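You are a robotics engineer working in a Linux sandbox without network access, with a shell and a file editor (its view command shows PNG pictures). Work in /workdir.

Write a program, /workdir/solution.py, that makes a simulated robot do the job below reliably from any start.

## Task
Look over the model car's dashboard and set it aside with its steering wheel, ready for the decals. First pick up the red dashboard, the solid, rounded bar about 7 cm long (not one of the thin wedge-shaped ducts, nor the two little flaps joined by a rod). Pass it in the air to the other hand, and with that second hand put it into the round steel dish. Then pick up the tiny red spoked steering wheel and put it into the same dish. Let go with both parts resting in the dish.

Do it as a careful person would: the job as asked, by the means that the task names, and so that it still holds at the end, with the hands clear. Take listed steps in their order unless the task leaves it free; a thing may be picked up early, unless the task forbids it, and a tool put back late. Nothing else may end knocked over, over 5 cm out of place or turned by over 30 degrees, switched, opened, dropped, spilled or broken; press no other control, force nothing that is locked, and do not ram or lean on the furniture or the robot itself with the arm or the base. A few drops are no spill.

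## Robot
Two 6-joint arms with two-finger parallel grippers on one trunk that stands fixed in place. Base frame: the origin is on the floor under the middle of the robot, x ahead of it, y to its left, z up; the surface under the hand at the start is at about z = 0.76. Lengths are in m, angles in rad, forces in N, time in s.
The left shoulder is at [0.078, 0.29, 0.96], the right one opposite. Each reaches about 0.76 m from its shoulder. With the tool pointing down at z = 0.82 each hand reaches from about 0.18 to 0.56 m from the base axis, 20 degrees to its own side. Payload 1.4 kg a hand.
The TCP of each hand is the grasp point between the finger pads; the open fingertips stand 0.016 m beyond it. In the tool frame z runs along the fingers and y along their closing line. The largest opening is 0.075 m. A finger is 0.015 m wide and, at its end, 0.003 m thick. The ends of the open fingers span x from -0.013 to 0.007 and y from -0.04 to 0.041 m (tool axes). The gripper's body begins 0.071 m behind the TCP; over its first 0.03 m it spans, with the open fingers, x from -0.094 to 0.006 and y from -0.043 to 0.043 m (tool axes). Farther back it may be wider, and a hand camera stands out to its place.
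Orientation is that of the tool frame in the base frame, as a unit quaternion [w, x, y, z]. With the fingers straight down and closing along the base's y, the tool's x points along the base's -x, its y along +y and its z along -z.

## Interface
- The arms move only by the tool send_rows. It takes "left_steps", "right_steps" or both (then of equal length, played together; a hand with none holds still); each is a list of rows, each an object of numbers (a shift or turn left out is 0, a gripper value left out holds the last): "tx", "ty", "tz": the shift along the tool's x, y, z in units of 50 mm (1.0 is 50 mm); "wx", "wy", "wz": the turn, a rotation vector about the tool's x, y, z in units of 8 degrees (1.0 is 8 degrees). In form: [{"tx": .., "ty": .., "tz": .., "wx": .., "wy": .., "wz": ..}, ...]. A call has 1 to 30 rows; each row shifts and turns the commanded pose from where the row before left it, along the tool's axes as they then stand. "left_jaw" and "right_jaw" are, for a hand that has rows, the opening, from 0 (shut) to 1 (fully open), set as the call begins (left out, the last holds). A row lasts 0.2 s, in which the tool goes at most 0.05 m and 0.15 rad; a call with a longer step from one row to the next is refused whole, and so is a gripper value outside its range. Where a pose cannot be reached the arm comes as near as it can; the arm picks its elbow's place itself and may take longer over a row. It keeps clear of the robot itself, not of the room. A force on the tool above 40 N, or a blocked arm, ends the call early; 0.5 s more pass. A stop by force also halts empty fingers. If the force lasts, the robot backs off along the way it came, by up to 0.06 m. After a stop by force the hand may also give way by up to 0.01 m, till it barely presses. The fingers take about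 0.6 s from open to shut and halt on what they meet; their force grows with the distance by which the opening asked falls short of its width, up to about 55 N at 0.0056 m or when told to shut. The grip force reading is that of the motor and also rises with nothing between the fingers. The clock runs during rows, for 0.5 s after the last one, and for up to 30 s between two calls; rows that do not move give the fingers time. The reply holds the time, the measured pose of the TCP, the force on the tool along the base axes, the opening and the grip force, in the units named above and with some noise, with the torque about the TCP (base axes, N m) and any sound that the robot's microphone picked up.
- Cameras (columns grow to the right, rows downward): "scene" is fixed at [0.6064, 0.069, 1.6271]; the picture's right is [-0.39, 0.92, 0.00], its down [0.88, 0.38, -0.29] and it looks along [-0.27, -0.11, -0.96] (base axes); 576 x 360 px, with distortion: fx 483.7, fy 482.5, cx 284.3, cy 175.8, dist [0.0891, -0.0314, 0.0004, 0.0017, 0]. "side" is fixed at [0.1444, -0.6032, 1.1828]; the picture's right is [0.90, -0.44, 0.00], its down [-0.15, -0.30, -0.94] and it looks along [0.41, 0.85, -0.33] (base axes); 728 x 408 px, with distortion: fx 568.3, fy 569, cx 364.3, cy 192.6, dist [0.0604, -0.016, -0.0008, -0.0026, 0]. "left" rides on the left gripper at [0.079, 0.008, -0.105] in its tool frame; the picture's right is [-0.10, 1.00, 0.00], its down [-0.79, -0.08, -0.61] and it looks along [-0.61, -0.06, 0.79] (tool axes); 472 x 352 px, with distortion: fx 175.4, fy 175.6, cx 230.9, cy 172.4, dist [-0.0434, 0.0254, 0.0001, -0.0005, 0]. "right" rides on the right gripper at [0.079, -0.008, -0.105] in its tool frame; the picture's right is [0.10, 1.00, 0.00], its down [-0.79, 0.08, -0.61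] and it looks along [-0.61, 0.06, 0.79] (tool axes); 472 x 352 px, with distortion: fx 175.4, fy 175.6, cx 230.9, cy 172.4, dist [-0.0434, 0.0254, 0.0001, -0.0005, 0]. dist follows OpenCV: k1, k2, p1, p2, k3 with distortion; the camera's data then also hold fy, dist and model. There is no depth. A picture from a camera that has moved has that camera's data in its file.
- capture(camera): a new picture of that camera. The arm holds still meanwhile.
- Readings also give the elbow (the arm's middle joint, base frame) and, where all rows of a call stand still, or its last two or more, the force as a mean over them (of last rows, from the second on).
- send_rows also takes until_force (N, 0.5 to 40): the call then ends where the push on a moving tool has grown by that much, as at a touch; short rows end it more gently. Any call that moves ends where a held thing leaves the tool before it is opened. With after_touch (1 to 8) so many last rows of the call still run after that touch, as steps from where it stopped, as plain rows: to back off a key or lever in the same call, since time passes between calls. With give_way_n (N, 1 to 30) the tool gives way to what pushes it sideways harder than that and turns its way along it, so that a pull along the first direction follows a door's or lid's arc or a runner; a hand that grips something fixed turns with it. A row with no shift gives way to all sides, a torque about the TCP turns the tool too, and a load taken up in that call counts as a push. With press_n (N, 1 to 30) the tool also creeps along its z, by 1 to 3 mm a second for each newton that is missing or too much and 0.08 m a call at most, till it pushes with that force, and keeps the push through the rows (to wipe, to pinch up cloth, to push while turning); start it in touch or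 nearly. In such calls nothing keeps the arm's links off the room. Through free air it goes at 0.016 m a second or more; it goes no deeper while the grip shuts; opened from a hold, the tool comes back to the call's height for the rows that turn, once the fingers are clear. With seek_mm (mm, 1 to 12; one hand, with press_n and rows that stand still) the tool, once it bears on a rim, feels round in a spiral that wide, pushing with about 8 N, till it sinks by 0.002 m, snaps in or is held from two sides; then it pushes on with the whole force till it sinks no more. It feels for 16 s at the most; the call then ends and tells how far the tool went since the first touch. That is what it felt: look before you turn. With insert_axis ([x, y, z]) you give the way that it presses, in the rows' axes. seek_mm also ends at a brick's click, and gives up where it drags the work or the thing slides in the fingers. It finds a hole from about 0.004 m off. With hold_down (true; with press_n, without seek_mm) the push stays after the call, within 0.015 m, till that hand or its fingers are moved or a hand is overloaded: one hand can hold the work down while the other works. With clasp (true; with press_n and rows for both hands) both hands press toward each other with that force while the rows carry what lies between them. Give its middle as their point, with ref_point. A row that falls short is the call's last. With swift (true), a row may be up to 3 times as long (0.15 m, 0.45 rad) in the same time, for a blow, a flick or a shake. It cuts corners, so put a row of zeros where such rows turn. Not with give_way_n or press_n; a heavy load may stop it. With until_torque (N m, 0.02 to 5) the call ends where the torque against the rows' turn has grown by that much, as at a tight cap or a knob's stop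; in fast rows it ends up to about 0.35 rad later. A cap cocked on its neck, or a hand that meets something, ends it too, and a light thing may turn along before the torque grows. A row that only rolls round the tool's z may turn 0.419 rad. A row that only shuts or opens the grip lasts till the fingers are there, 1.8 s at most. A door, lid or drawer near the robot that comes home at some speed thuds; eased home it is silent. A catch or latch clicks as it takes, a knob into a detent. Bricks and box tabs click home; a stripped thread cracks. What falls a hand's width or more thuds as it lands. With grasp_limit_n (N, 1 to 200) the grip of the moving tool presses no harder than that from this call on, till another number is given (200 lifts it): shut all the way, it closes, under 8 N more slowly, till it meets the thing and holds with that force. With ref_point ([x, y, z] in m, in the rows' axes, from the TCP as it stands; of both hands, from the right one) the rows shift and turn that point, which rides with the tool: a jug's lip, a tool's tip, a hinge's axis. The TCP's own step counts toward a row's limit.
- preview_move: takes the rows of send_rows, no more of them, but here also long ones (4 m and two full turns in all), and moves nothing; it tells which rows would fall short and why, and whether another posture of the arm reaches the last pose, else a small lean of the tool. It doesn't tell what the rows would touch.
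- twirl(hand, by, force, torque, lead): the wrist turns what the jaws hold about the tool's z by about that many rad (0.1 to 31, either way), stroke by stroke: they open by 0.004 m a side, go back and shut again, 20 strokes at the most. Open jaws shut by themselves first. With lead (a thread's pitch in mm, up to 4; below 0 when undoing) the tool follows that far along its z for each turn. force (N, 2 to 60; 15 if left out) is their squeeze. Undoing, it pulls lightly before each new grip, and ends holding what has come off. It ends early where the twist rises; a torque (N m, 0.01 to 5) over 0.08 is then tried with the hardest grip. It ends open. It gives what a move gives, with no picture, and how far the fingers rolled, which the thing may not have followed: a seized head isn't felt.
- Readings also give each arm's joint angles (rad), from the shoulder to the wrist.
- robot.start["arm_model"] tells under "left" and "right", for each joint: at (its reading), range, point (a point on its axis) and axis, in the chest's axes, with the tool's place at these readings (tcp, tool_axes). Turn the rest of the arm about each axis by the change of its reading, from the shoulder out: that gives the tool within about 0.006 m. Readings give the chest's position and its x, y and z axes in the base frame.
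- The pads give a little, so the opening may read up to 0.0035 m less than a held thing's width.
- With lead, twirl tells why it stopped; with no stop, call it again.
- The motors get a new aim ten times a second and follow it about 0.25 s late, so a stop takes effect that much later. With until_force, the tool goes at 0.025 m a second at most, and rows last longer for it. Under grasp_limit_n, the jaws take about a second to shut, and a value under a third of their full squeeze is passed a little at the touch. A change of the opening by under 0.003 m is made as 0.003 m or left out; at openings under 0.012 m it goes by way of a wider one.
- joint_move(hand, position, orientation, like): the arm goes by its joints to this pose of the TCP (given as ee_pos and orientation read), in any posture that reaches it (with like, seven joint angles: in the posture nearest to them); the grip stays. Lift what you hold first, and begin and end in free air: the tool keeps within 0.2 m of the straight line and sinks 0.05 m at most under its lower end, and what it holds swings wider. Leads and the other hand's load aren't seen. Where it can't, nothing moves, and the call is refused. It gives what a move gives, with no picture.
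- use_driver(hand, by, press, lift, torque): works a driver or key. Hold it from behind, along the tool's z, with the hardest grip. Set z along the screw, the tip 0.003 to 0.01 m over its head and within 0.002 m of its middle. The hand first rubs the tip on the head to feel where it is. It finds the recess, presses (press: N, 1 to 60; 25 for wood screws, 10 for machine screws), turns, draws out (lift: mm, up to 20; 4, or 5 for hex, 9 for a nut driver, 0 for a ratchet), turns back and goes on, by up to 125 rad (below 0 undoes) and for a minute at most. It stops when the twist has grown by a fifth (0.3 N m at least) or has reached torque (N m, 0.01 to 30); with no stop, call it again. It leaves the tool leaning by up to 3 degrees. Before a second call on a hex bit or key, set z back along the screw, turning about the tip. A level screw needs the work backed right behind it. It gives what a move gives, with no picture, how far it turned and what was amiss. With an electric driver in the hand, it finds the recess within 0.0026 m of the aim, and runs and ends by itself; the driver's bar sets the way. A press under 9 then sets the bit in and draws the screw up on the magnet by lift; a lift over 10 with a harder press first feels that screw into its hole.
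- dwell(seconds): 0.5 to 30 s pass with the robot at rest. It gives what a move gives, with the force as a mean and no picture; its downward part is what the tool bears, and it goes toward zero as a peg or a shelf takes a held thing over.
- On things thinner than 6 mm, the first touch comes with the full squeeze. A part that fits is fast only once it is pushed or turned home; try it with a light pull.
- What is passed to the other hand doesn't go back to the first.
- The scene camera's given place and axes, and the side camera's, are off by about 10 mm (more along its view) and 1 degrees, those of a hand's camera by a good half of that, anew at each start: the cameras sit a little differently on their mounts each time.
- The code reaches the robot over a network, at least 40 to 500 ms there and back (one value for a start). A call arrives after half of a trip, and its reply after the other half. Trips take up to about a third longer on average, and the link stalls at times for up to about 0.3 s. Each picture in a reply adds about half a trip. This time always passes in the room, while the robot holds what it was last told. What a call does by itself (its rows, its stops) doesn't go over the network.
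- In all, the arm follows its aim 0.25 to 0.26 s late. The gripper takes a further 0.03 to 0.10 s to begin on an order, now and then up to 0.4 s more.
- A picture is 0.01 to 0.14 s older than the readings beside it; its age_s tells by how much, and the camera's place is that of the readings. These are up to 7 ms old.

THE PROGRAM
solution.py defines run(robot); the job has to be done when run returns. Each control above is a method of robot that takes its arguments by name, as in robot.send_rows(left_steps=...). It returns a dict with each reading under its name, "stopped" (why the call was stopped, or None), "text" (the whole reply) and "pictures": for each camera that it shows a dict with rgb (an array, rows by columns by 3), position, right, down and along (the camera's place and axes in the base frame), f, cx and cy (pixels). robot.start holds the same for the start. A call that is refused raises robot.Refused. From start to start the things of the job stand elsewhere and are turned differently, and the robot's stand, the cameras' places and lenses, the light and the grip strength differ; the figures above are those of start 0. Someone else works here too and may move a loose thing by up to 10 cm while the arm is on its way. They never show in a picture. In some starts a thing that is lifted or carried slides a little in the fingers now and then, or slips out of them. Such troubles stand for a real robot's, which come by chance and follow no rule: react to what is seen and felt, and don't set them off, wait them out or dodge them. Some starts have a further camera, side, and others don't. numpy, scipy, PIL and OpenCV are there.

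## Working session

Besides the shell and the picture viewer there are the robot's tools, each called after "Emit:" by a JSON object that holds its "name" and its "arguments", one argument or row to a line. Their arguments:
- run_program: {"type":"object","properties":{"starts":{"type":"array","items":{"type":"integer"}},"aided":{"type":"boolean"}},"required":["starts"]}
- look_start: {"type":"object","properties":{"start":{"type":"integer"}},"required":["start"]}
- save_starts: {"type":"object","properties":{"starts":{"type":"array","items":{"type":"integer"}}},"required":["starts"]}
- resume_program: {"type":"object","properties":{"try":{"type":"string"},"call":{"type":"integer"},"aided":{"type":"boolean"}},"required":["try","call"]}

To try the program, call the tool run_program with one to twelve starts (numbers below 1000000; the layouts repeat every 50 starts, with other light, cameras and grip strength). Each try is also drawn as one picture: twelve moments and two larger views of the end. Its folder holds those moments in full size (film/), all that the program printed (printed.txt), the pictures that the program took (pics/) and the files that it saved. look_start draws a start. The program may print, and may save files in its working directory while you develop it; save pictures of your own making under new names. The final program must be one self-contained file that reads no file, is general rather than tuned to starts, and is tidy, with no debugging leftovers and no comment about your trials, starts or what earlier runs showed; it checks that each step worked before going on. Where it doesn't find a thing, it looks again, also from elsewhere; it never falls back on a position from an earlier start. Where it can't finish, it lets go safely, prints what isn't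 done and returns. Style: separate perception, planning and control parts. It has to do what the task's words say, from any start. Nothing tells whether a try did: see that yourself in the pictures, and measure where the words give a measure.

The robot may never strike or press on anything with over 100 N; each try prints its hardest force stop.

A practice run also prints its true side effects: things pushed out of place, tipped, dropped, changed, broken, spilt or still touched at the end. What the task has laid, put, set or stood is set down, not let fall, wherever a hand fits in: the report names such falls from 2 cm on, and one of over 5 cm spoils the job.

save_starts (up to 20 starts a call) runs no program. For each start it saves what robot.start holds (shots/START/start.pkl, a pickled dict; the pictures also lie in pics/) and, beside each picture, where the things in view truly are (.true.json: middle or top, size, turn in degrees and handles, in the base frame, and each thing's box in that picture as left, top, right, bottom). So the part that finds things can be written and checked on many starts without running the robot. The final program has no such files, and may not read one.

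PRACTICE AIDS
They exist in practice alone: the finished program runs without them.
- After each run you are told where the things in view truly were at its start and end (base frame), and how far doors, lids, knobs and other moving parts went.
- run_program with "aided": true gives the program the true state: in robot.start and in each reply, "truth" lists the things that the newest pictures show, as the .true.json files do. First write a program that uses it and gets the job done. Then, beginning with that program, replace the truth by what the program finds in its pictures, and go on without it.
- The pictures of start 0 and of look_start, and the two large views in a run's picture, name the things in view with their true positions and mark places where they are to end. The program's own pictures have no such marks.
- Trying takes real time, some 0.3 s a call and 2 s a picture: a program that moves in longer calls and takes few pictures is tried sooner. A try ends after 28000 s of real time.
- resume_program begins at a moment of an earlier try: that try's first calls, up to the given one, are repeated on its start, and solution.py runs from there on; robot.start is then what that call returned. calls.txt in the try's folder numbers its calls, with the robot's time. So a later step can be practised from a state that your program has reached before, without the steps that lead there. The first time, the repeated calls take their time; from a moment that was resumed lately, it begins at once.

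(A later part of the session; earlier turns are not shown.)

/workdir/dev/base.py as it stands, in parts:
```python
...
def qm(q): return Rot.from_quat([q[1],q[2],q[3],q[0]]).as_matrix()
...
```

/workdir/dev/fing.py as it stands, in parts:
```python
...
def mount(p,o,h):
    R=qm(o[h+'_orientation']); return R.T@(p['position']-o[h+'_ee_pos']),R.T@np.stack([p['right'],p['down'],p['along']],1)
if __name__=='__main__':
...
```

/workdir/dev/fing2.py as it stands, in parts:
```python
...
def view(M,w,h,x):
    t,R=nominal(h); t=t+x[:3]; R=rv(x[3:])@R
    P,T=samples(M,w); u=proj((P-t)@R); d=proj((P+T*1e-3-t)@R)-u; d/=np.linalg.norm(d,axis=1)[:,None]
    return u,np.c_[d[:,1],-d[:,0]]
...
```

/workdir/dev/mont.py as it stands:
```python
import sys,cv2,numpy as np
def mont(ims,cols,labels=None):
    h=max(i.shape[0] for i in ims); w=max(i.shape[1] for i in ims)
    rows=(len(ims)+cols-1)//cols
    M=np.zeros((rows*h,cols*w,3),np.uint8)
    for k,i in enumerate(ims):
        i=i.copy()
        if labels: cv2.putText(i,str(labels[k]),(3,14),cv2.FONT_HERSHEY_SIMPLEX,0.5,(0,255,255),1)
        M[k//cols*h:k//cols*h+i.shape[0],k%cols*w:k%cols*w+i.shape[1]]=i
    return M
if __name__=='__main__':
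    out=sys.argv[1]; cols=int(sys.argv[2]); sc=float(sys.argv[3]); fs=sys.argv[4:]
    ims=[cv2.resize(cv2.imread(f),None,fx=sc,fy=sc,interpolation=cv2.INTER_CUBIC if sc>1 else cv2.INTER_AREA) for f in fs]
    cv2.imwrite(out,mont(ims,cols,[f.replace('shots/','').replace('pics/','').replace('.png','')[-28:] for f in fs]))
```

View /workdir/dev/m.png

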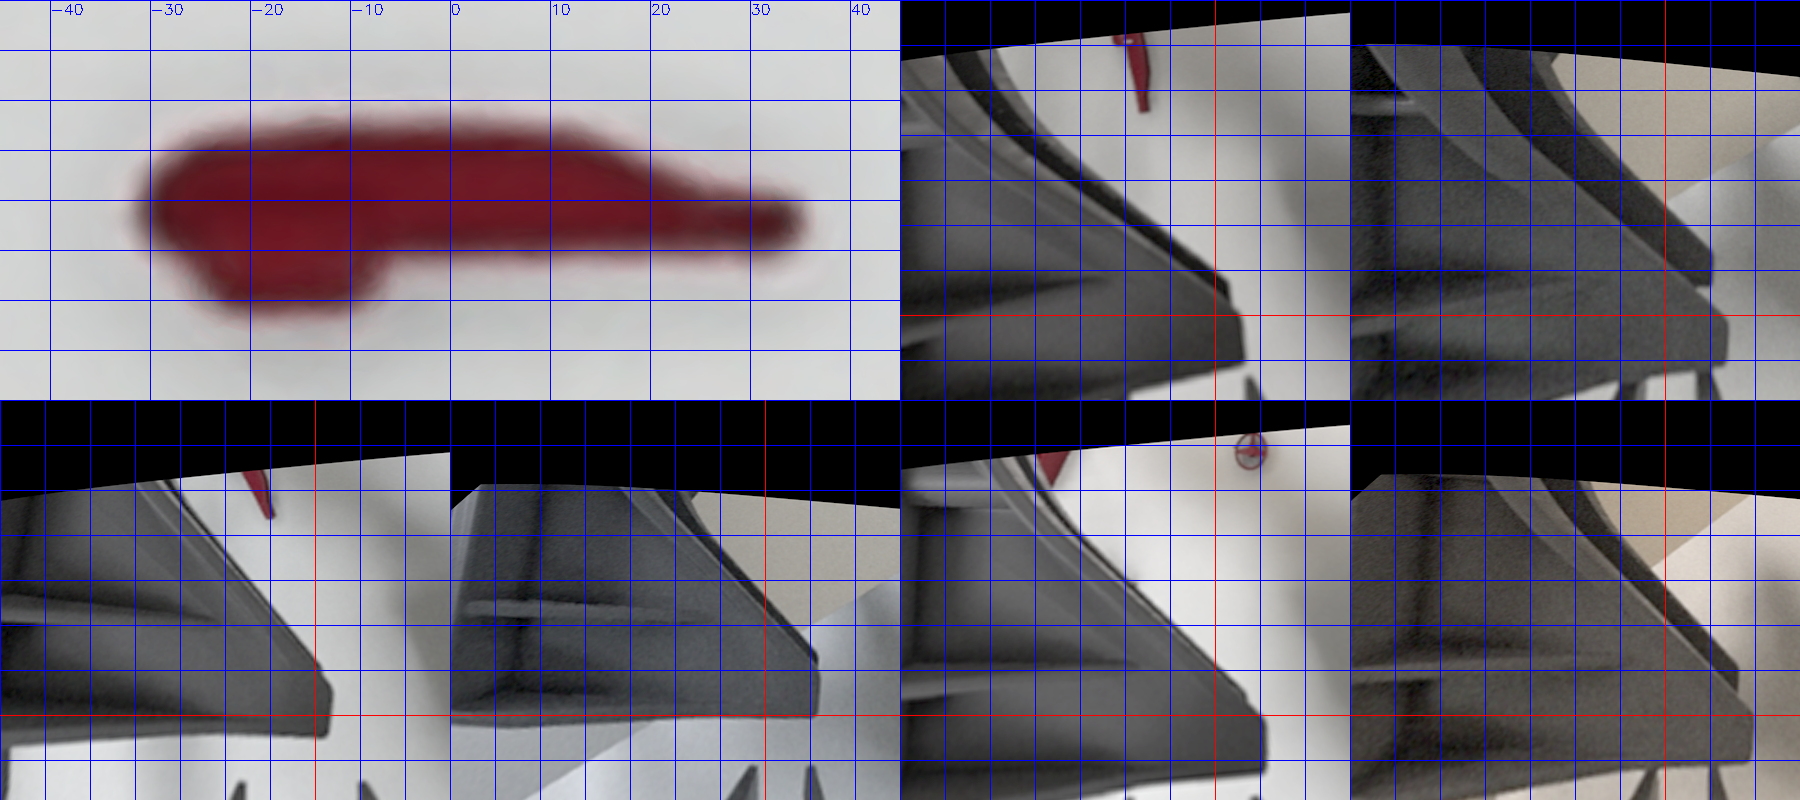

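```bash
cd /workdir; mkdir -p src; cat > src/1_head.py <<'E'
"""Set a model car's dashboard and steering wheel aside in the steel dish.

One hand picks the dashboard up and passes it in the air to the other, which lays it in the
dish; the steering wheel is then laid beside it. The fixed cameras only tell roughly where
things are. Every grasp and release is aimed with the hand cameras, relative to the fingers.

Poses are 4x4 matrices; lengths are in m and angles in rad.
"""
from dataclasses import dataclass
from itertools import product

import cv2
import numpy as np
from numpy.linalg import inv, norm
from scipy import ndimage
from scipy.spatial import cKDTree
from scipy.spatial.transform import Rotation

DEG = np.pi / 180
TABLE_Z = 0.76

DASHBOARD_LENGTH = 0.067
DASHBOARD_WIDTHS = np.array([11.5, 18, 18, 13, 12.5, 11.5, 7.5, 5.5]) / 1000  # hood end first
WHEEL_RADIUS = 0.008
DISH_RADIUS = 0.042
DISH_FLOOR_RADIUS = 0.028
DISH_HEIGHT = 0.017
DISH_DEPTH = 0.0155

FULL_OPENING = 0.075
TIP_Z = 0.016
FINGER_EDGE_X = 0.006
# Sections of a finger from tip to root, in tool axes: z, x of the sloping edge, and the
# thickness at the straight and at the sloping edge.
FINGER_SECTIONS = ((TIP_Z, -0.0050, 0.0027, 0.002), (-0.0114, -0.0293, 0.0075, 0.003),
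                   (-0.035, -0.0502, 0.0172, 0.005), (-0.060, -0.0940, 0.0330, 0.015))


class Setback(Exception):
    """A step did not work; the job may try again."""


# --------------------------------------------------------------------------------------------
# Geometry
# --------------------------------------------------------------------------------------------

def pose_of(axes=np.eye(3), origin=(0, 0, 0)):
    pose = np.eye(4)
    pose[:3, :3], pose[:3, 3] = axes, origin
    return pose


def shift(x=0.0, y=0.0, z=0.0):
    return pose_of(origin=(x, y, z))


def turn(x=0.0, y=0.0, z=0.0):
    return pose_of(cv2.Rodrigues(np.array([x, y, z], float))[0])


def rotation_vector(pose):
    return Rotation.from_matrix(pose[..., :3, :3]).as_rotvec()


def apply(pose, points):
    """Transform points by one pose or by a stack of poses."""
    return np.asarray(points) @ np.swapaxes(pose[..., :3, :3], -1, -2) + (
        pose[..., None, :3, 3] if pose.ndim > 2 else pose[:3, 3])


def unit(vectors):
    return vectors / (norm(vectors, axis=-1, keepdims=True) + 1e-12)


def grid(*axes):
    return np.stack(np.meshgrid(*axes, indexing="ij"), -1)


def box_points(length, width, height):
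    return grid(np.linspace(-length, length, 9) / 2, np.linspace(-width, width, 3) / 2,
                np.array([-height, height]) / 2).reshape(-1, 3)


def finger_sections(opening):
    """Corners of both fingers, indexed by finger, section and corner."""
    finger = np.array([[(FINGER_EDGE_X, 0, z), (FINGER_EDGE_X, straight, z), (x, sloping, z), (x, 0, z)]
                       for z, x, straight, sloping in FINGER_SECTIONS]) + (0, opening / 2, 0)
    return np.stack([finger, finger * (1, -1, 1)])


def fingertip_points(opening):
    """Points along the edges of the last few centimetres of both fingers."""
    sections = finger_sections(opening)
    return np.linspace(sections[:, 0], sections[:, 1], 8).reshape(-1, 3)


E
cat > src/2_perception.py <<'E'
# --------------------------------------------------------------------------------------------
# Perception
# --------------------------------------------------------------------------------------------

def redness(rgb):
    """About 0 on grey and on warm light, and 0.3 to 1 on the red plastic."""
    logs = np.log(rgb.astype(np.float32) + 20)
    bright = logs.sum(2) >= np.percentile(logs.sum(2), 60)
    logs -= np.median(logs[bright] - logs[bright].mean(1, keepdims=True), 0)
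    return logs[..., 0] - logs[..., 1] - np.maximum(logs[..., 1] - logs[..., 2], 0)


def sample(image, pixels, outside=0.0):
    return ndimage.map_coordinates(image, [pixels[..., 1], pixels[..., 0]], output=np.float32,
                                   order=1, cval=outside)


def grow(mask, cells):
    size = 2 * int(round(cells)) + 1
    return cv2.dilate(mask.astype(np.uint8), cv2.getStructuringElement(cv2.MORPH_ELLIPSE, (size, size))) > 0


class View:
    """A picture with its camera's lens and pose."""

    def __init__(self, picture):
        rgb = np.asarray(picture["rgb"])
        axes = np.column_stack([picture[name] for name in ("right", "down", "along")])
        self.pose = pose_of(Rotation.from_matrix(axes).as_matrix(), picture["position"])
        self.focal = np.array([picture["f"], picture.get("fy", picture["f"])])
        self.middle = np.array([picture["cx"], picture["cy"]])
        self.distortion = picture.get("dist", np.zeros(5))
        self.red = redness(rgb)
        self.light = cv2.GaussianBlur(rgb[..., 1].astype(np.float32), (0, 0), 0.6)
        self.hidden = np.zeros(self.red.shape, bool)

    def lens(self, points):
        """Pixels of points given in the camera's frame."""
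        k1, k2, p1, p2, k3 = self.distortion
        depth = np.maximum(points[..., 2], 1e-4)
        x, y = points[..., 0] / depth, points[..., 1] / depth
        r2 = x * x + y * y
        radial = 1 + r2 * (k1 + r2 * (k2 + r2 * k3))
        bent = np.stack([x * radial + 2 * p1 * x * y + p2 * (r2 + 2 * x * x),
                         y * radial + 2 * p2 * x * y + p1 * (r2 + 2 * y * y)], -1)
        bent[r2 > 1.3 * np.sum((self.middle / self.focal) ** 2)] = -10
        return bent * self.focal + self.middle

    def project(self, points):
        return self.lens(apply(inv(self.pose), points))

    def mask_of(self, solids):
        """Silhouette of convex solids whose corners are given in the camera's frame."""
        mask = np.zeros(self.red.shape, np.uint8)
        for corners in solids:
            cv2.fillConvexPoly(mask, cv2.convexHull(np.round(self.lens(corners)).astype(np.int32)), 1)
        return mask > 0

    def ride_on(self, tool, mount, opening):
        """Place a hand camera by its calibrated mount and mark what its own gripper hides."""
        body = grid([-0.094, 0.008], [-0.055, 0.055], [-0.058, -0.110]).reshape(-1, 3)
        self.pose = tool @ mount
        self.hidden = self.mask_of(apply(inv(mount), [*finger_solids(opening), body]))
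        self.hidden[-25:] = True
        return self


class Chart:
    """A view redrawn on a level plane around a point, so that things can be measured on it."""

    def __init__(self, view, centre, z, radius, step):
        offsets = np.arange(-radius, radius, step)
        points = grid(centre[0] + offsets, centre[1] + offsets, [z])[:, :, 0]
        pixels = view.project(points)
        self.step = step
        self.xy = points[..., :2]
        self.seen = sample(view.hidden, pixels, outside=1.0) < 0.5
        self.red = sample(view.red, pixels) * self.seen
        self.light = sample(view.light, pixels)

    def smooth(self, image, size):
        return cv2.GaussianBlur(image.astype(np.float32), (0, 0), size / self.step)

    def ring(self, inner, outer):
        """Kernel that averages over a ring, and the bearing of each of its cells."""
        reach = int(np.ceil(outer / self.step))
        x, y = np.mgrid[-reach:reach + 1, -reach:reach + 1] * self.step
        kernel = (np.hypot(x, y) >= inner) & (np.hypot(x, y) <= outer)
        return kernel / kernel.sum(), np.arctan2(y, x)

    def ring_mean(self, image, inner, outer):
        return cv2.filter2D(image.astype(np.float32), -1, self.ring(inner, outer)[0],
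                            borderType=cv2.BORDER_CONSTANT)

    def slopes(self):
        """Relative change of brightness per mm, along x and y."""
        usable = ~grow(~self.seen, 0.004 / self.step)
        return np.array(np.gradient(np.log(self.smooth(self.light, 0.0008) + 20))) * usable * 0.001 / self.step

    def clutter(self):
        """Points on the outlines of whatever lies on the table; soft shadows have none."""
        return self.xy[(norm(self.slopes(), axis=0) > 0.05) | (self.red > 0.3)]


@dataclass
class Outline:
    """Points on a model's outline in one view; `place` maps parameters to the model's pose in the camera."""
    view: View
    place: callable
    points: np.ndarray
    normals: np.ndarray
    dark_inside: bool = True

    def pixels(self, parameters):
        return self.view.lens(apply(self.place(parameters), self.points))

    def contrast(self, candidates):
        """How much darker the picture is inside the outline than outside, for each set of parameters."""
        pixels = self.view.lens(apply(np.array([self.place(c) for c in candidates]), self.points))
        outside, inside = (np.log(sample(self.view.light, pixels + side * self.normals) + 10) for side in (2, -2))
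        return np.clip(outside - inside, -0.7, 0.7).sum(1)

    def edges(self, parameters, reach):
        """The strongest edge across the outline near each point, and whether there is one."""
        steps = np.arange(-reach, reach + 0.01, 0.25)
        lines = self.pixels(parameters)[:, None] + steps[:, None] * self.normals[:, None]
        half = 0.75 * self.normals[:, None]
        rise = sample(self.view.light, lines + half) - sample(self.view.light, lines - half)
        rise = ndimage.gaussian_filter1d(rise if self.dark_inside else np.abs(rise), 1.5, axis=1, mode="nearest")
        best = rise.argmax(1)
        return lines[np.arange(len(lines)), best], (rise.max(1) > 6) & (best > 0) & (best < len(steps) - 1)


def fit_outlines(outlines_at, start, spread, reaches=(5, 4, 3, 2, 2, 2)):
    """Fit parameters, expected within `spread` of zero, so that outlines lie on the pictures' edges.

    Returns them with the share of outline points that found their edge.
    """
    parameters, spread = np.array(start, float), np.array(spread)
    for reach in reaches:
        outlines = outlines_at(parameters)
        edges, found = zip(*(outline.edges(parameters, reach) for outline in outlines))
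        found = np.concatenate(found)
        if found.sum() < 12:
            return parameters, 0.0

        def gaps(values):
            return np.concatenate([((outline.pixels(values) - edge) * outline.normals).sum(1)
                                   for outline, edge in zip(outlines, edges)])

        for _ in range(4):
            gap = gaps(parameters)
            slope = np.column_stack([(gaps(parameters + 1e-5 * d) - gap) / 1e-5 for d in np.eye(len(spread))])
            weight = found / (1 + (4 * gap / reach) ** 2) / 0.4 ** 2
            parameters = parameters - np.linalg.solve(slope.T * weight @ slope + np.diag(spread ** -2),
                                                      slope.T @ (weight * gap) + parameters / spread ** 2)
    return parameters, np.mean(found & (np.abs(gaps(parameters)) < 0.8))


def nudge(parameters):
    return shift(*parameters[:3]) @ turn(*parameters[3:])


def finger_solids(opening):
    """Both fingers as convex pieces."""
    sections = finger_sections(opening)
    return np.concatenate([sections[:, :-1], sections[:, 1:]], 2).reshape(-1, 8, 3)


def finger_outline(view, place, parameters, opening):
    """The visible outline of a pair of fingers, without their roots."""
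    solids = finger_solids(opening)
    in_camera = apply(place(parameters), solids)
    points, normals = [np.zeros((0, 3))], [np.zeros((0, 2))]
    for corners, pixels in zip(solids, view.lens(in_camera)):
        hull = cv2.convexHull(pixels.astype(np.float32), returnPoints=False).ravel()
        for a, b in zip(hull, np.roll(hull, -1)):
            count = int(round(norm(pixels[b] - pixels[a]) / 2.5))
            normal = unit((pixels[b] - pixels[a])[::-1] * (1, -1))
            points.append(corners[a] + np.outer((np.arange(count) + 0.5) / max(count, 1), corners[b] - corners[a]))
            normals.append(np.tile(normal * np.sign(normal @ (pixels[a] - pixels.mean(0))), (count, 1)))
    points, normals = np.vstack(points), np.vstack(normals)
    beyond = view.lens(apply(place(parameters), points)) + 2 * normals
    covered = view.mask_of(in_camera) | grow(view.hidden, 3) | grow(view.red > 0.25, 2)
    keep = (sample(covered, beyond, outside=1.0) < 0.2) & (points[:, 2] > -0.034) & (points[:, 0] > -0.031)
    return Outline(view, place, points[keep], normals[keep])


def fit_fingers(outlines_at, search, spread):
    """Search shifts of up to `search` for the fingers, then fit shift and turn closely."""
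    offsets = np.arange(-search, search + 1e-6, 0.003)
    candidates = grid(offsets, offsets, offsets, [0], [0], [0]).reshape(-1, 6)
    contrast = sum(outline.contrast(candidates) for outline in outlines_at(np.zeros(6)))
    fits = [fit_outlines(outlines_at, candidates[i], spread) for i in np.argsort(-contrast)[[0, 3, 9]]]
    parameters, quality = max(fits, key=lambda fit: fit[1])
    return nudge(parameters), quality


def calibrate_mount(mount, shots):
    """Correct a hand camera's pose on its tool from (view, opening) shots of its own fingers."""
    def place(parameters):
        return inv(mount @ nudge(parameters))

    correction, quality = fit_fingers(
        lambda parameters: [finger_outline(view, place, parameters, opening) for view, opening in shots],
        search=0.018, spread=[0.006] * 3 + [0.5 * DEG] * 3)
    return mount @ correction, quality


def locate_other_hand(view, tool, opening, other_view, other_tool, other_opening):
    """Where the other tool truly is as reckoned from this one, each camera seeing the other's fingers."""
    def other_in_camera(parameters):
        return inv(view.pose) @ other_tool @ nudge(parameters)

    def this_in_other_camera(parameters):
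        return inv(other_view.pose) @ other_tool @ inv(other_tool @ nudge(parameters)) @ tool

    correction, quality = fit_fingers(
        lambda parameters: [finger_outline(view, other_in_camera, parameters, other_opening),
                            finger_outline(other_view, this_in_other_camera, parameters, opening)],
        search=0.027, spread=[0.015] * 3 + [5 * DEG] * 3)
    return other_tool @ correction if quality > 0.55 else None


class RedPart:
    """A red patch on a chart, measured along its long axis, which points to the thinner end."""

    def __init__(self, points, step, whole=True):
        axis = np.linalg.eigh(np.cov(points.T))[1][:, 1]
        along = (points - points.mean(0)) @ axis
        self.axis = axis if along.max() > -along.min() else -axis
        self.across = self.axis[::-1] * (-1, 1)
        self.centre = points.mean(0) + axis * (along.max() + along.min()) / 2
        self.length = np.ptp(along) + step
        self.area = len(points) * step ** 2
        self.points, self.step, self.whole = points, step, whole

    def section(self, offset):
        """Middle and width of the stretch that a fingertip covers at this offset from the centre."""
        local = (self.points - self.centre) @ np.column_stack([self.axis, self.across])
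        away = np.abs(local[:, 0] - offset)
        low, high = np.percentile(local[away <= away.min() + 0.005, 1], [1, 99])
        return self.centre + offset * self.axis + (low + high) / 2 * self.across, high - low + self.step

    def dashboard_misfit(self):
        """Around 1 for the dashboard's size and taper, far more for other shapes."""
        counts = np.histogram(self.points @ self.axis, len(DASHBOARD_WIDTHS))[0]
        widths = counts * self.step ** 2 / (self.length / len(counts))
        filled = self.area / (cv2.contourArea(cv2.convexHull(self.points.astype(np.float32))) + 1e-9)
        return (((self.length - DASHBOARD_LENGTH - 0.001) / 0.004) ** 2
                + np.mean(((widths - DASHBOARD_WIDTHS - 0.001) / 0.0025) ** 2) + (max(0, 0.8 - filled) / 0.06) ** 2)


def red_parts(chart, threshold=0.22):
    mask = ~grow(~grow(chart.red > threshold, 0.001 / chart.step), 0.001 / chart.step)
    labels, _ = ndimage.label(ndimage.binary_fill_holes(mask))
    border = grow(~chart.seen, 0.0015 / chart.step)
    border[[0, -1]] = border[:, [0, -1]] = True
    parts = []
    for label, window in enumerate(ndimage.find_objects(labels), 1):
        cells = labels[window] == label
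        if cells.sum() * chart.step ** 2 > 40e-6:
            parts.append(RedPart(chart.xy[window][cells], chart.step, not border[window][cells].any()))
    return parts


def find_dashboards(view, centre, radius, step):
    """Red parts shaped like the dashboard, the likeliest first."""
    parts = red_parts(Chart(view, centre, centre[2] + 0.005, radius, step))
    return sorted((part for part in parts if part.dashboard_misfit() < 9), key=RedPart.dashboard_misfit)


def find_wheels(view, centre, radius, step):
    """Lone, round, openwork red spots of the steering wheel's size, the likeliest first."""
    chart = Chart(view, centre, centre[2] + 0.003, radius, step)
    inside, around = (0, WHEEL_RADIUS + 0.0005), (WHEEL_RADIUS + 0.003, WHEEL_RADIUS + 0.006)
    red = chart.ring_mean(np.minimum(chart.red, 0.5), *inside) - chart.ring_mean(np.minimum(chart.red, 0.5), *around)
    peaks = (red > 0.04) & (red == ndimage.maximum_filter(red, int(0.02 / step)))
    rim = (chart.ring_mean(chart.light, WHEEL_RADIUS + 0.0005, WHEEL_RADIUS + 0.0025)
           - chart.ring_mean(chart.light, WHEEL_RADIUS - 0.002, WHEEL_RADIUS))
    bearings = np.linspace(0, 2 * np.pi, 24, endpoint=False)
    circle = np.column_stack([np.cos(bearings), np.sin(bearings), 0 * bearings])
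    found = []
    for row, column in np.argwhere(peaks):
        reach = int(0.003 / step)
        window = np.s_[max(row - reach, 0):row + reach + 1, max(column - reach, 0):column + reach + 1]
        middle = np.append(chart.xy[window].reshape(-1, 2)[rim[window].argmax()], centre[2] + 0.003)
        rings = middle + WHEEL_RADIUS * np.array([0.3, 0.6, 0.9, 1.6])[:, None, None] * circle
        light, colour = (sample(image, view.project(rings)) for image in (view.light, view.red))
        light = light / (np.median(light[3]) + 1)
        openwork = 0.4 < light[1].mean() < 0.92 and np.percentile(light[1], 85) > 0.55
        lone = np.mean((colour[3] < 0.12) & (light[3] > 0.75)) > 0.7
        if openwork and lone and np.mean(light[2] < 0.92) > 0.85 and np.median(colour[3]) < 0.1:
            wheel = RedPart(rings[:3, :, :2].reshape(-1, 2), step)
            wheel.length = 2 * WHEEL_RADIUS
            found.append((light[2].std() + light[3].std() - min(red[row, column], 0.1), wheel))
    return [wheel for _, wheel in sorted(found, key=lambda entry: entry[0])]


def find_dishes(view, centre, radius, step=0.001):
    """Middles of the rims of round, colourless things of the dish's size, the likeliest first."""
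    chart = Chart(view, centre, centre[2] + DISH_HEIGHT, radius, step)
    usable = ~grow(~chart.seen | (chart.red > 0.3), 0.004 / step)
    x, y = chart.slopes() * usable
    strength = x * x + y * y + 0.02 ** 2
    kernel, bearing = chart.ring(DISH_RADIUS - 0.002, DISH_RADIUS + 0.002)
    roundness = sum(cv2.filter2D((field / strength).astype(np.float32), -1, kernel * wave(2 * bearing),
                                 borderType=cv2.BORDER_CONSTANT)
                    for field, wave in ((x * x - y * y, np.cos), (2 * x * y, np.sin)))
    roundness /= np.maximum(chart.ring_mean(usable, DISH_RADIUS - 0.002, DISH_RADIUS + 0.002), 0.6)
    table = chart.ring_mean(chart.light > 0.6 * np.percentile(view.light, 85), 0.050, 0.060) / np.maximum(
        chart.ring_mean(chart.seen, 0.050, 0.060), 0.1)
    peaks = (roundness > 0.3) & (table > 0.5) & (roundness == ndimage.maximum_filter(roundness, int(0.06 / step)))
    return [np.append(chart.xy[peaks][i], centre[2] + DISH_HEIGHT) for i in np.argsort(-roundness[peaks])]


def fit_dish(view, rim):
    """Refine the middle of the dish's rim, its height included, in a close view."""
    bearings = np.linspace(0, 2 * np.pi, 90, endpoint=False)
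    circle = DISH_RADIUS * np.column_stack([np.cos(bearings), np.sin(bearings), 0 * bearings])
    covered = grow(view.hidden | (view.red > 0.3), 4)

    def place(parameters):
        return inv(view.pose) @ shift(*(rim + parameters))

    def outlines_at(parameters):
        pixels = view.lens(apply(place(parameters), circle))
        normals = unit((np.roll(pixels, 1, 0) - np.roll(pixels, -1, 0))[:, ::-1] * (1, -1))
        keep = sample(covered, pixels, outside=1.0) < 0.5
        return [Outline(view, place, circle[keep], normals[keep], dark_inside=False)]

    correction, quality = fit_outlines(outlines_at, np.zeros(3), [0.01, 0.01, 0.006])
    return rim + correction if quality > 0.55 else None


def red_in_dish(view, rim):
    """Points of the red parts that lie in the dish."""
    chart = Chart(view, rim, rim[2] - DISH_DEPTH + 0.007, DISH_RADIUS + 0.002, 0.0005)
    return chart.xy[(chart.red > 0.25) & (norm(chart.xy - rim[:2], axis=-1) < DISH_RADIUS)]


def free_end_points(tool, views):
    """Points, in the tool's frame, of what both views show as red beside the fingers' straight edge."""
    points = grid(np.arange(0.008, 0.070, 0.001), np.arange(-0.022, 0.022, 0.001), np.arange(-0.035, 0.055, 0.001))
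    red = np.all([sample(view.red, view.project(apply(tool, points))) > 0.25 for view in views], 0)
    labels, _ = ndimage.label(red)
    at_fingers = np.bincount(labels[:8].ravel(), minlength=2)[1:]
    return points[labels == at_fingers.argmax() + 1] if at_fingers.max() > 40 else None


E
cat > dev/t1.py <<'E'
import sys,json,pickle,glob,time; sys.path.insert(0,'dev')
from mont import mont
from fing import pics,qm
exec(open('src/1_head.py').read()+open('src/2_perception.py').read())
np.set_printoptions(suppress=True,linewidth=200,precision=4)
def tool(o,h): return pose_of(qm(o[h+'_orientation']),o[h+'_ee_pos'])
if __name__=='__main__':
  for s in sorted(int(p.split('/')[1]) for p in glob.glob('shots/*')):
    d=pickle.load(open(f'shots/{s}/start.pkl','rb')); T={t['name']:np.array(t['centre']) for t in json.load(open(f'shots/{s}/pics/000_scene.true.json'))['things']}
    cam=sys.argv[1]
    if cam not in d['pictures']: continue
    v=View(d['pictures'][cam]); C=np.array([0.5,0,0.76]); t0=time.time()
    D=red_parts(Chart(v,C,0.765,0.45,0.001)); D.sort(key=RedPart.dashboard_misfit)
    e=lambda p,n: int(norm(p[:2]-T[n][:2])*1000)
    print(s,'dash',[(e(p.centre,'red dashboard'),round(float(p.dashboard_misfit()),1),int(p.length*1000)) for p in D[:2]],'wheel',[e(p.centre,'red steering wheel') for p in find_wheels(v,C,0.45,0.001)],'dish',[e(p,'steel parts dish') for p in find_dishes(v,C,0.45)],round(time.time()-t0,1))
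E
python3 dev/t1.py scene; python3 dev/t1.py side
```

```text
0 dash [(9, 0.6, 65), (99, 191.3, 14)] wheel [12] dish [14, 124, 185] 0.6
1 dash [(3, 0.2, 66), (297, 14.1, 54)] wheel [7] dish [4, 140, 144, 406] 0.5
2 dash [(20, 0.3, 66), (386, 53.1, 40)] wheel [16, 412] dish [17, 215, 133, 393, 168] 0.5
3 dash [(7, 0.8, 66), (334, 18.0, 52)] wheel [8, 364] dish [7, 122, 347, 196, 501, 312, 161] 0.5
4 dash [(11, 1.1, 64), (278, 13.0, 54)] wheel [12] dish [12, 473, 183, 405, 129, 336, 512, 413] 0.6
5 dash [(9, 0.1, 67), (298, 12.7, 55)] wheel [15] dish [10, 136, 175] 0.5
6 dash [(489, 1.1, 69), (7, 4.0, 65)] wheel [19, 525, 354, 509] dish [16, 225, 475, 139, 382, 280, 252, 524, 487, 274] 0.6
7 dash [(14, 2.2, 65), (398, 17.3, 54)] wheel [15, 388] dish [15, 167, 138, 173, 397, 353] 0.5
8 dash [(15, 4.3, 60), (551, 6.2, 60)] wheel [14, 425] dish [14, 188, 254, 348, 111, 194, 283, 197] 0.6
9 dash [(27, 0.3, 66), (348, 22.6, 52)] wheel [27] dish [26, 202, 101, 462, 378] 0.6
10 dash [(17, 0.9, 64), (490, 24.3, 52)] wheel [16] dish [15, 159, 173, 326] 0.5
11 dash [(19, 12.6, 54), (377, 13.5, 68)] wheel [15] dish [13, 148, 475, 134, 453, 364, 456, 345] 0.5
12 dash [(34, 1.3, 64), (308, 13.5, 54)] wheel [33, 269] dish [36, 153, 414] 0.5
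13 dash [(12, 0.6, 65), (294, 10.4, 56)] wheel [14, 467, 461] dish [15, 187, 114, 449, 454] 0.5
14 dash [(19, 0.2, 66), (295, 9.6, 56)] wheel [20] dish [21, 168, 381, 109, 315] 0.5
15 dash [(23, 0.8, 64), (239, 18.5, 51)] wheel [19, 275, 244] dish [20, 143, 175, 107, 356, 584] 0.5
16 dash [(33, 0.8, 64), (234, 12.1, 75)] wheel [35, 376, 402, 517, 348, 539] dish [33, 480, 128, 188, 415, 452, 275] 0.6
17 dash [(8, 0.1, 67), (423, 20.0, 53)] wheel [11] dish [9, 456, 217, 117, 334] 0.5
18 dash [(13, 0.6, 65), (585, 193.6, 121)] wheel [12] dish [11, 123, 459, 227, 273, 361] 0.5
19 dash [(14, 0.5, 65), (429, 20.4, 52)] wheel [16, 415] dish [15, 187, 335, 143, 428, 289] 0.5
0 dash [(5, 16.5, 66), (503, 18.5, 62)] wheel [2, 367] dish [4, 125, 123, 323] 0.5
1 dash [(43, 1.8, 70), (449, 7.8, 61)] wheel [246, 428] dish [52, 200, 102, 431, 413, 64, 379, 375, 78, 366] 0.5
2 dash [(5, 1.5, 72), (301, 17.4, 52)] wheel [6] dish [172, 25, 150] 0.5
3 dash [(21, 2.1, 71), (462, 11.3, 57)] wheel [21] dish [50, 157, 383] 0.5
4 dash [(12, 6.3, 77), (376, 76.7, 100)] wheel [] dish [33, 212, 17, 191, 643, 225, 140] 0.5
5 dash [(8, 14.3, 72), (377, 54.2, 39)] wheel [7] dish [57, 222, 211, 7, 699, 149, 227] 0.5
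6 dash [(12, 2.9, 70), (462, 44.1, 43)] wheel [22, 370, 379, 401, 364] dish [241, 27, 18, 132, 625] 0.5
7 dash [(4, 2.3, 71), (320, 67.7, 36)] wheel [6] dish [28, 137] 0.5
8 dash [(11, 3.8, 75), (477, 32.6, 47)] wheel [16, 276] dish [35, 15, 211, 138, 268] 0.5
9 dash [(268, 13.3, 59), (470, 13.4, 55)] wheel [5] dish [6, 161, 102, 323, 520] 0.5
10 dash [(466, 2.8, 66), (16, 4.1, 75)] wheel [11] dish [208, 66, 12, 199, 156, 201, 209] 0.5
11 dash [(14, 4.4, 75), (311, 14.1, 58)] wheel [10] dish [120, 7, 162] 0.5
12 dash [(276, 17.1, 70), (16, 20.2, 73)] wheel [419, 11, 441] dish [136, 28] 0.5
13 dash [(7, 2.6, 70), (460, 58.3, 40)] wheel [10] dish [191, 32, 137] 0.5
14 dash [(2, 2.3, 64), (303, 19.6, 52)] wheel [5] dish [2, 136, 144, 541] 0.5
15 dash [(14, 1.1, 66), (241, 16.6, 53)] wheel [13] dish [14, 105] 0.6
16 dash [(6, 1.6, 70), (205, 139.0, 21)] wheel [12, 436, 436] dish [43, 6, 245, 128, 660] 0.5
17 dash [(8, 8.4, 72), (258, 16.2, 55)] wheel [302, 5, 313, 420] dish [197, 4, 121] 0.5
18 dash [(6, 0.6, 68), (359, 160.5, 17)] wheel [10] dish [258, 10, 49, 151] 0.6
19 dash [(25, 0.9, 70), (341, 47.3, 41)] wheel [33] dish [38, 205, 228, 152] 0.5
```

```bash
cd /workdir && ls && ls dev src runs && cat src/1_head.py
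```

```text
dev
pics
runs
shots
solution.py
src
start0
dev:
ba.py
ba2.py
base.py
close.py
crops.py
e1.py
e2.py
e3.py
fing.pkl
fing.py
fing2.py
geo.py
ho.py
m.png
m2.png
mont.py
pnp0.py
red.py
summ.py
t1.py

runs:
002_start0
003_start0
003_start3
003_start7
004_start16
004_start4
004_start6

src:
1_head.py
2_perception.py
"""Set a model car's dashboard and steering wheel aside in the steel dish.

One hand picks the dashboard up and passes it in the air to the other, which lays it in the
dish; the steering wheel is then laid beside it. The fixed cameras only tell roughly where
things are. Every grasp and release is aimed with the hand cameras, relative to the fingers.

Poses are 4x4 matrices; lengths are in m and angles in rad.
"""
from dataclasses import dataclass
from itertools import product

import cv2
import numpy as np
from numpy.linalg import inv, norm
from scipy import ndimage
from scipy.spatial import cKDTree
from scipy.spatial.transform import Rotation

DEG = np.pi / 180
TABLE_Z = 0.76

DASHBOARD_LENGTH = 0.067
DASHBOARD_WIDTHS = np.array([11.5, 18, 18, 13, 12.5, 11.5, 7.5, 5.5]) / 1000  # hood end first
WHEEL_RADIUS = 0.008
DISH_RADIUS = 0.042
DISH_FLOOR_RADIUS = 0.028
DISH_HEIGHT = 0.017
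DISH_DEPTH = 0.0155

FULL_OPENING = 0.075
TIP_Z = 0.016
FINGER_EDGE_X = 0.006
# Sections of a finger from tip to root, in tool axes: z, x of the sloping edge, and the
# thickness at the straight and at the sloping edge.
FINGER_SECTIONS = ((TIP_Z, -0.0050, 0.0027, 0.002), (-0.0114, -0.0293, 0.0075, 0.003),
                   (-0.035, -0.0502, 0.0172, 0.005), (-0.060, -0.0940, 0.0330, 0.015))


class Setback(Exception):
    """A step did not work; the job may try again."""


# --------------------------------------------------------------------------------------------
# Geometry
# --------------------------------------------------------------------------------------------

def pose_of(axes=np.eye(3), origin=(0, 0, 0)):
    pose = np.eye(4)
    pose[:3, :3], pose[:3, 3] = axes, origin
    return pose


def shift(x=0.0, y=0.0, z=0.0):
    return pose_of(origin=(x, y, z))


def turn(x=0.0, y=0.0, z=0.0):
    return pose_of(cv2.Rodrigues(np.array([x, y, z], float))[0])


def rotation_vector(pose):
    return Rotation.from_matrix(pose[..., :3, :3]).as_rotvec()


def apply(pose, points):
    """Transform points by one pose or by a stack of poses."""
    return np.asarray(points) @ np.swapaxes(pose[..., :3, :3], -1, -2) + (
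        pose[..., None, :3, 3] if pose.ndim > 2 else pose[:3, 3])


def unit(vectors):
    return vectors / (norm(vectors, axis=-1, keepdims=True) + 1e-12)


def grid(*axes):
    return np.stack(np.meshgrid(*axes, indexing="ij"), -1)


def box_points(length, width, height):
    return grid(np.linspace(-length, length, 9) / 2, np.linspace(-width, width, 3) / 2,
                np.array([-height, height]) / 2).reshape(-1, 3)


def finger_sections(opening):
    """Corners of both fingers, indexed by finger, section and corner."""
    finger = np.array([[(FINGER_EDGE_X, 0, z), (FINGER_EDGE_X, straight, z), (x, sloping, z), (x, 0, z)]
                       for z, x, straight, sloping in FINGER_SECTIONS]) + (0, opening / 2, 0)
    return np.stack([finger, finger * (1, -1, 1)])


def fingertip_points(opening):
    """Points along the edges of the last few centimetres of both fingers."""
    sections = finger_sections(opening)
    return np.linspace(sections[:, 0], sections[:, 1], 8).reshape(-1, 3)
```

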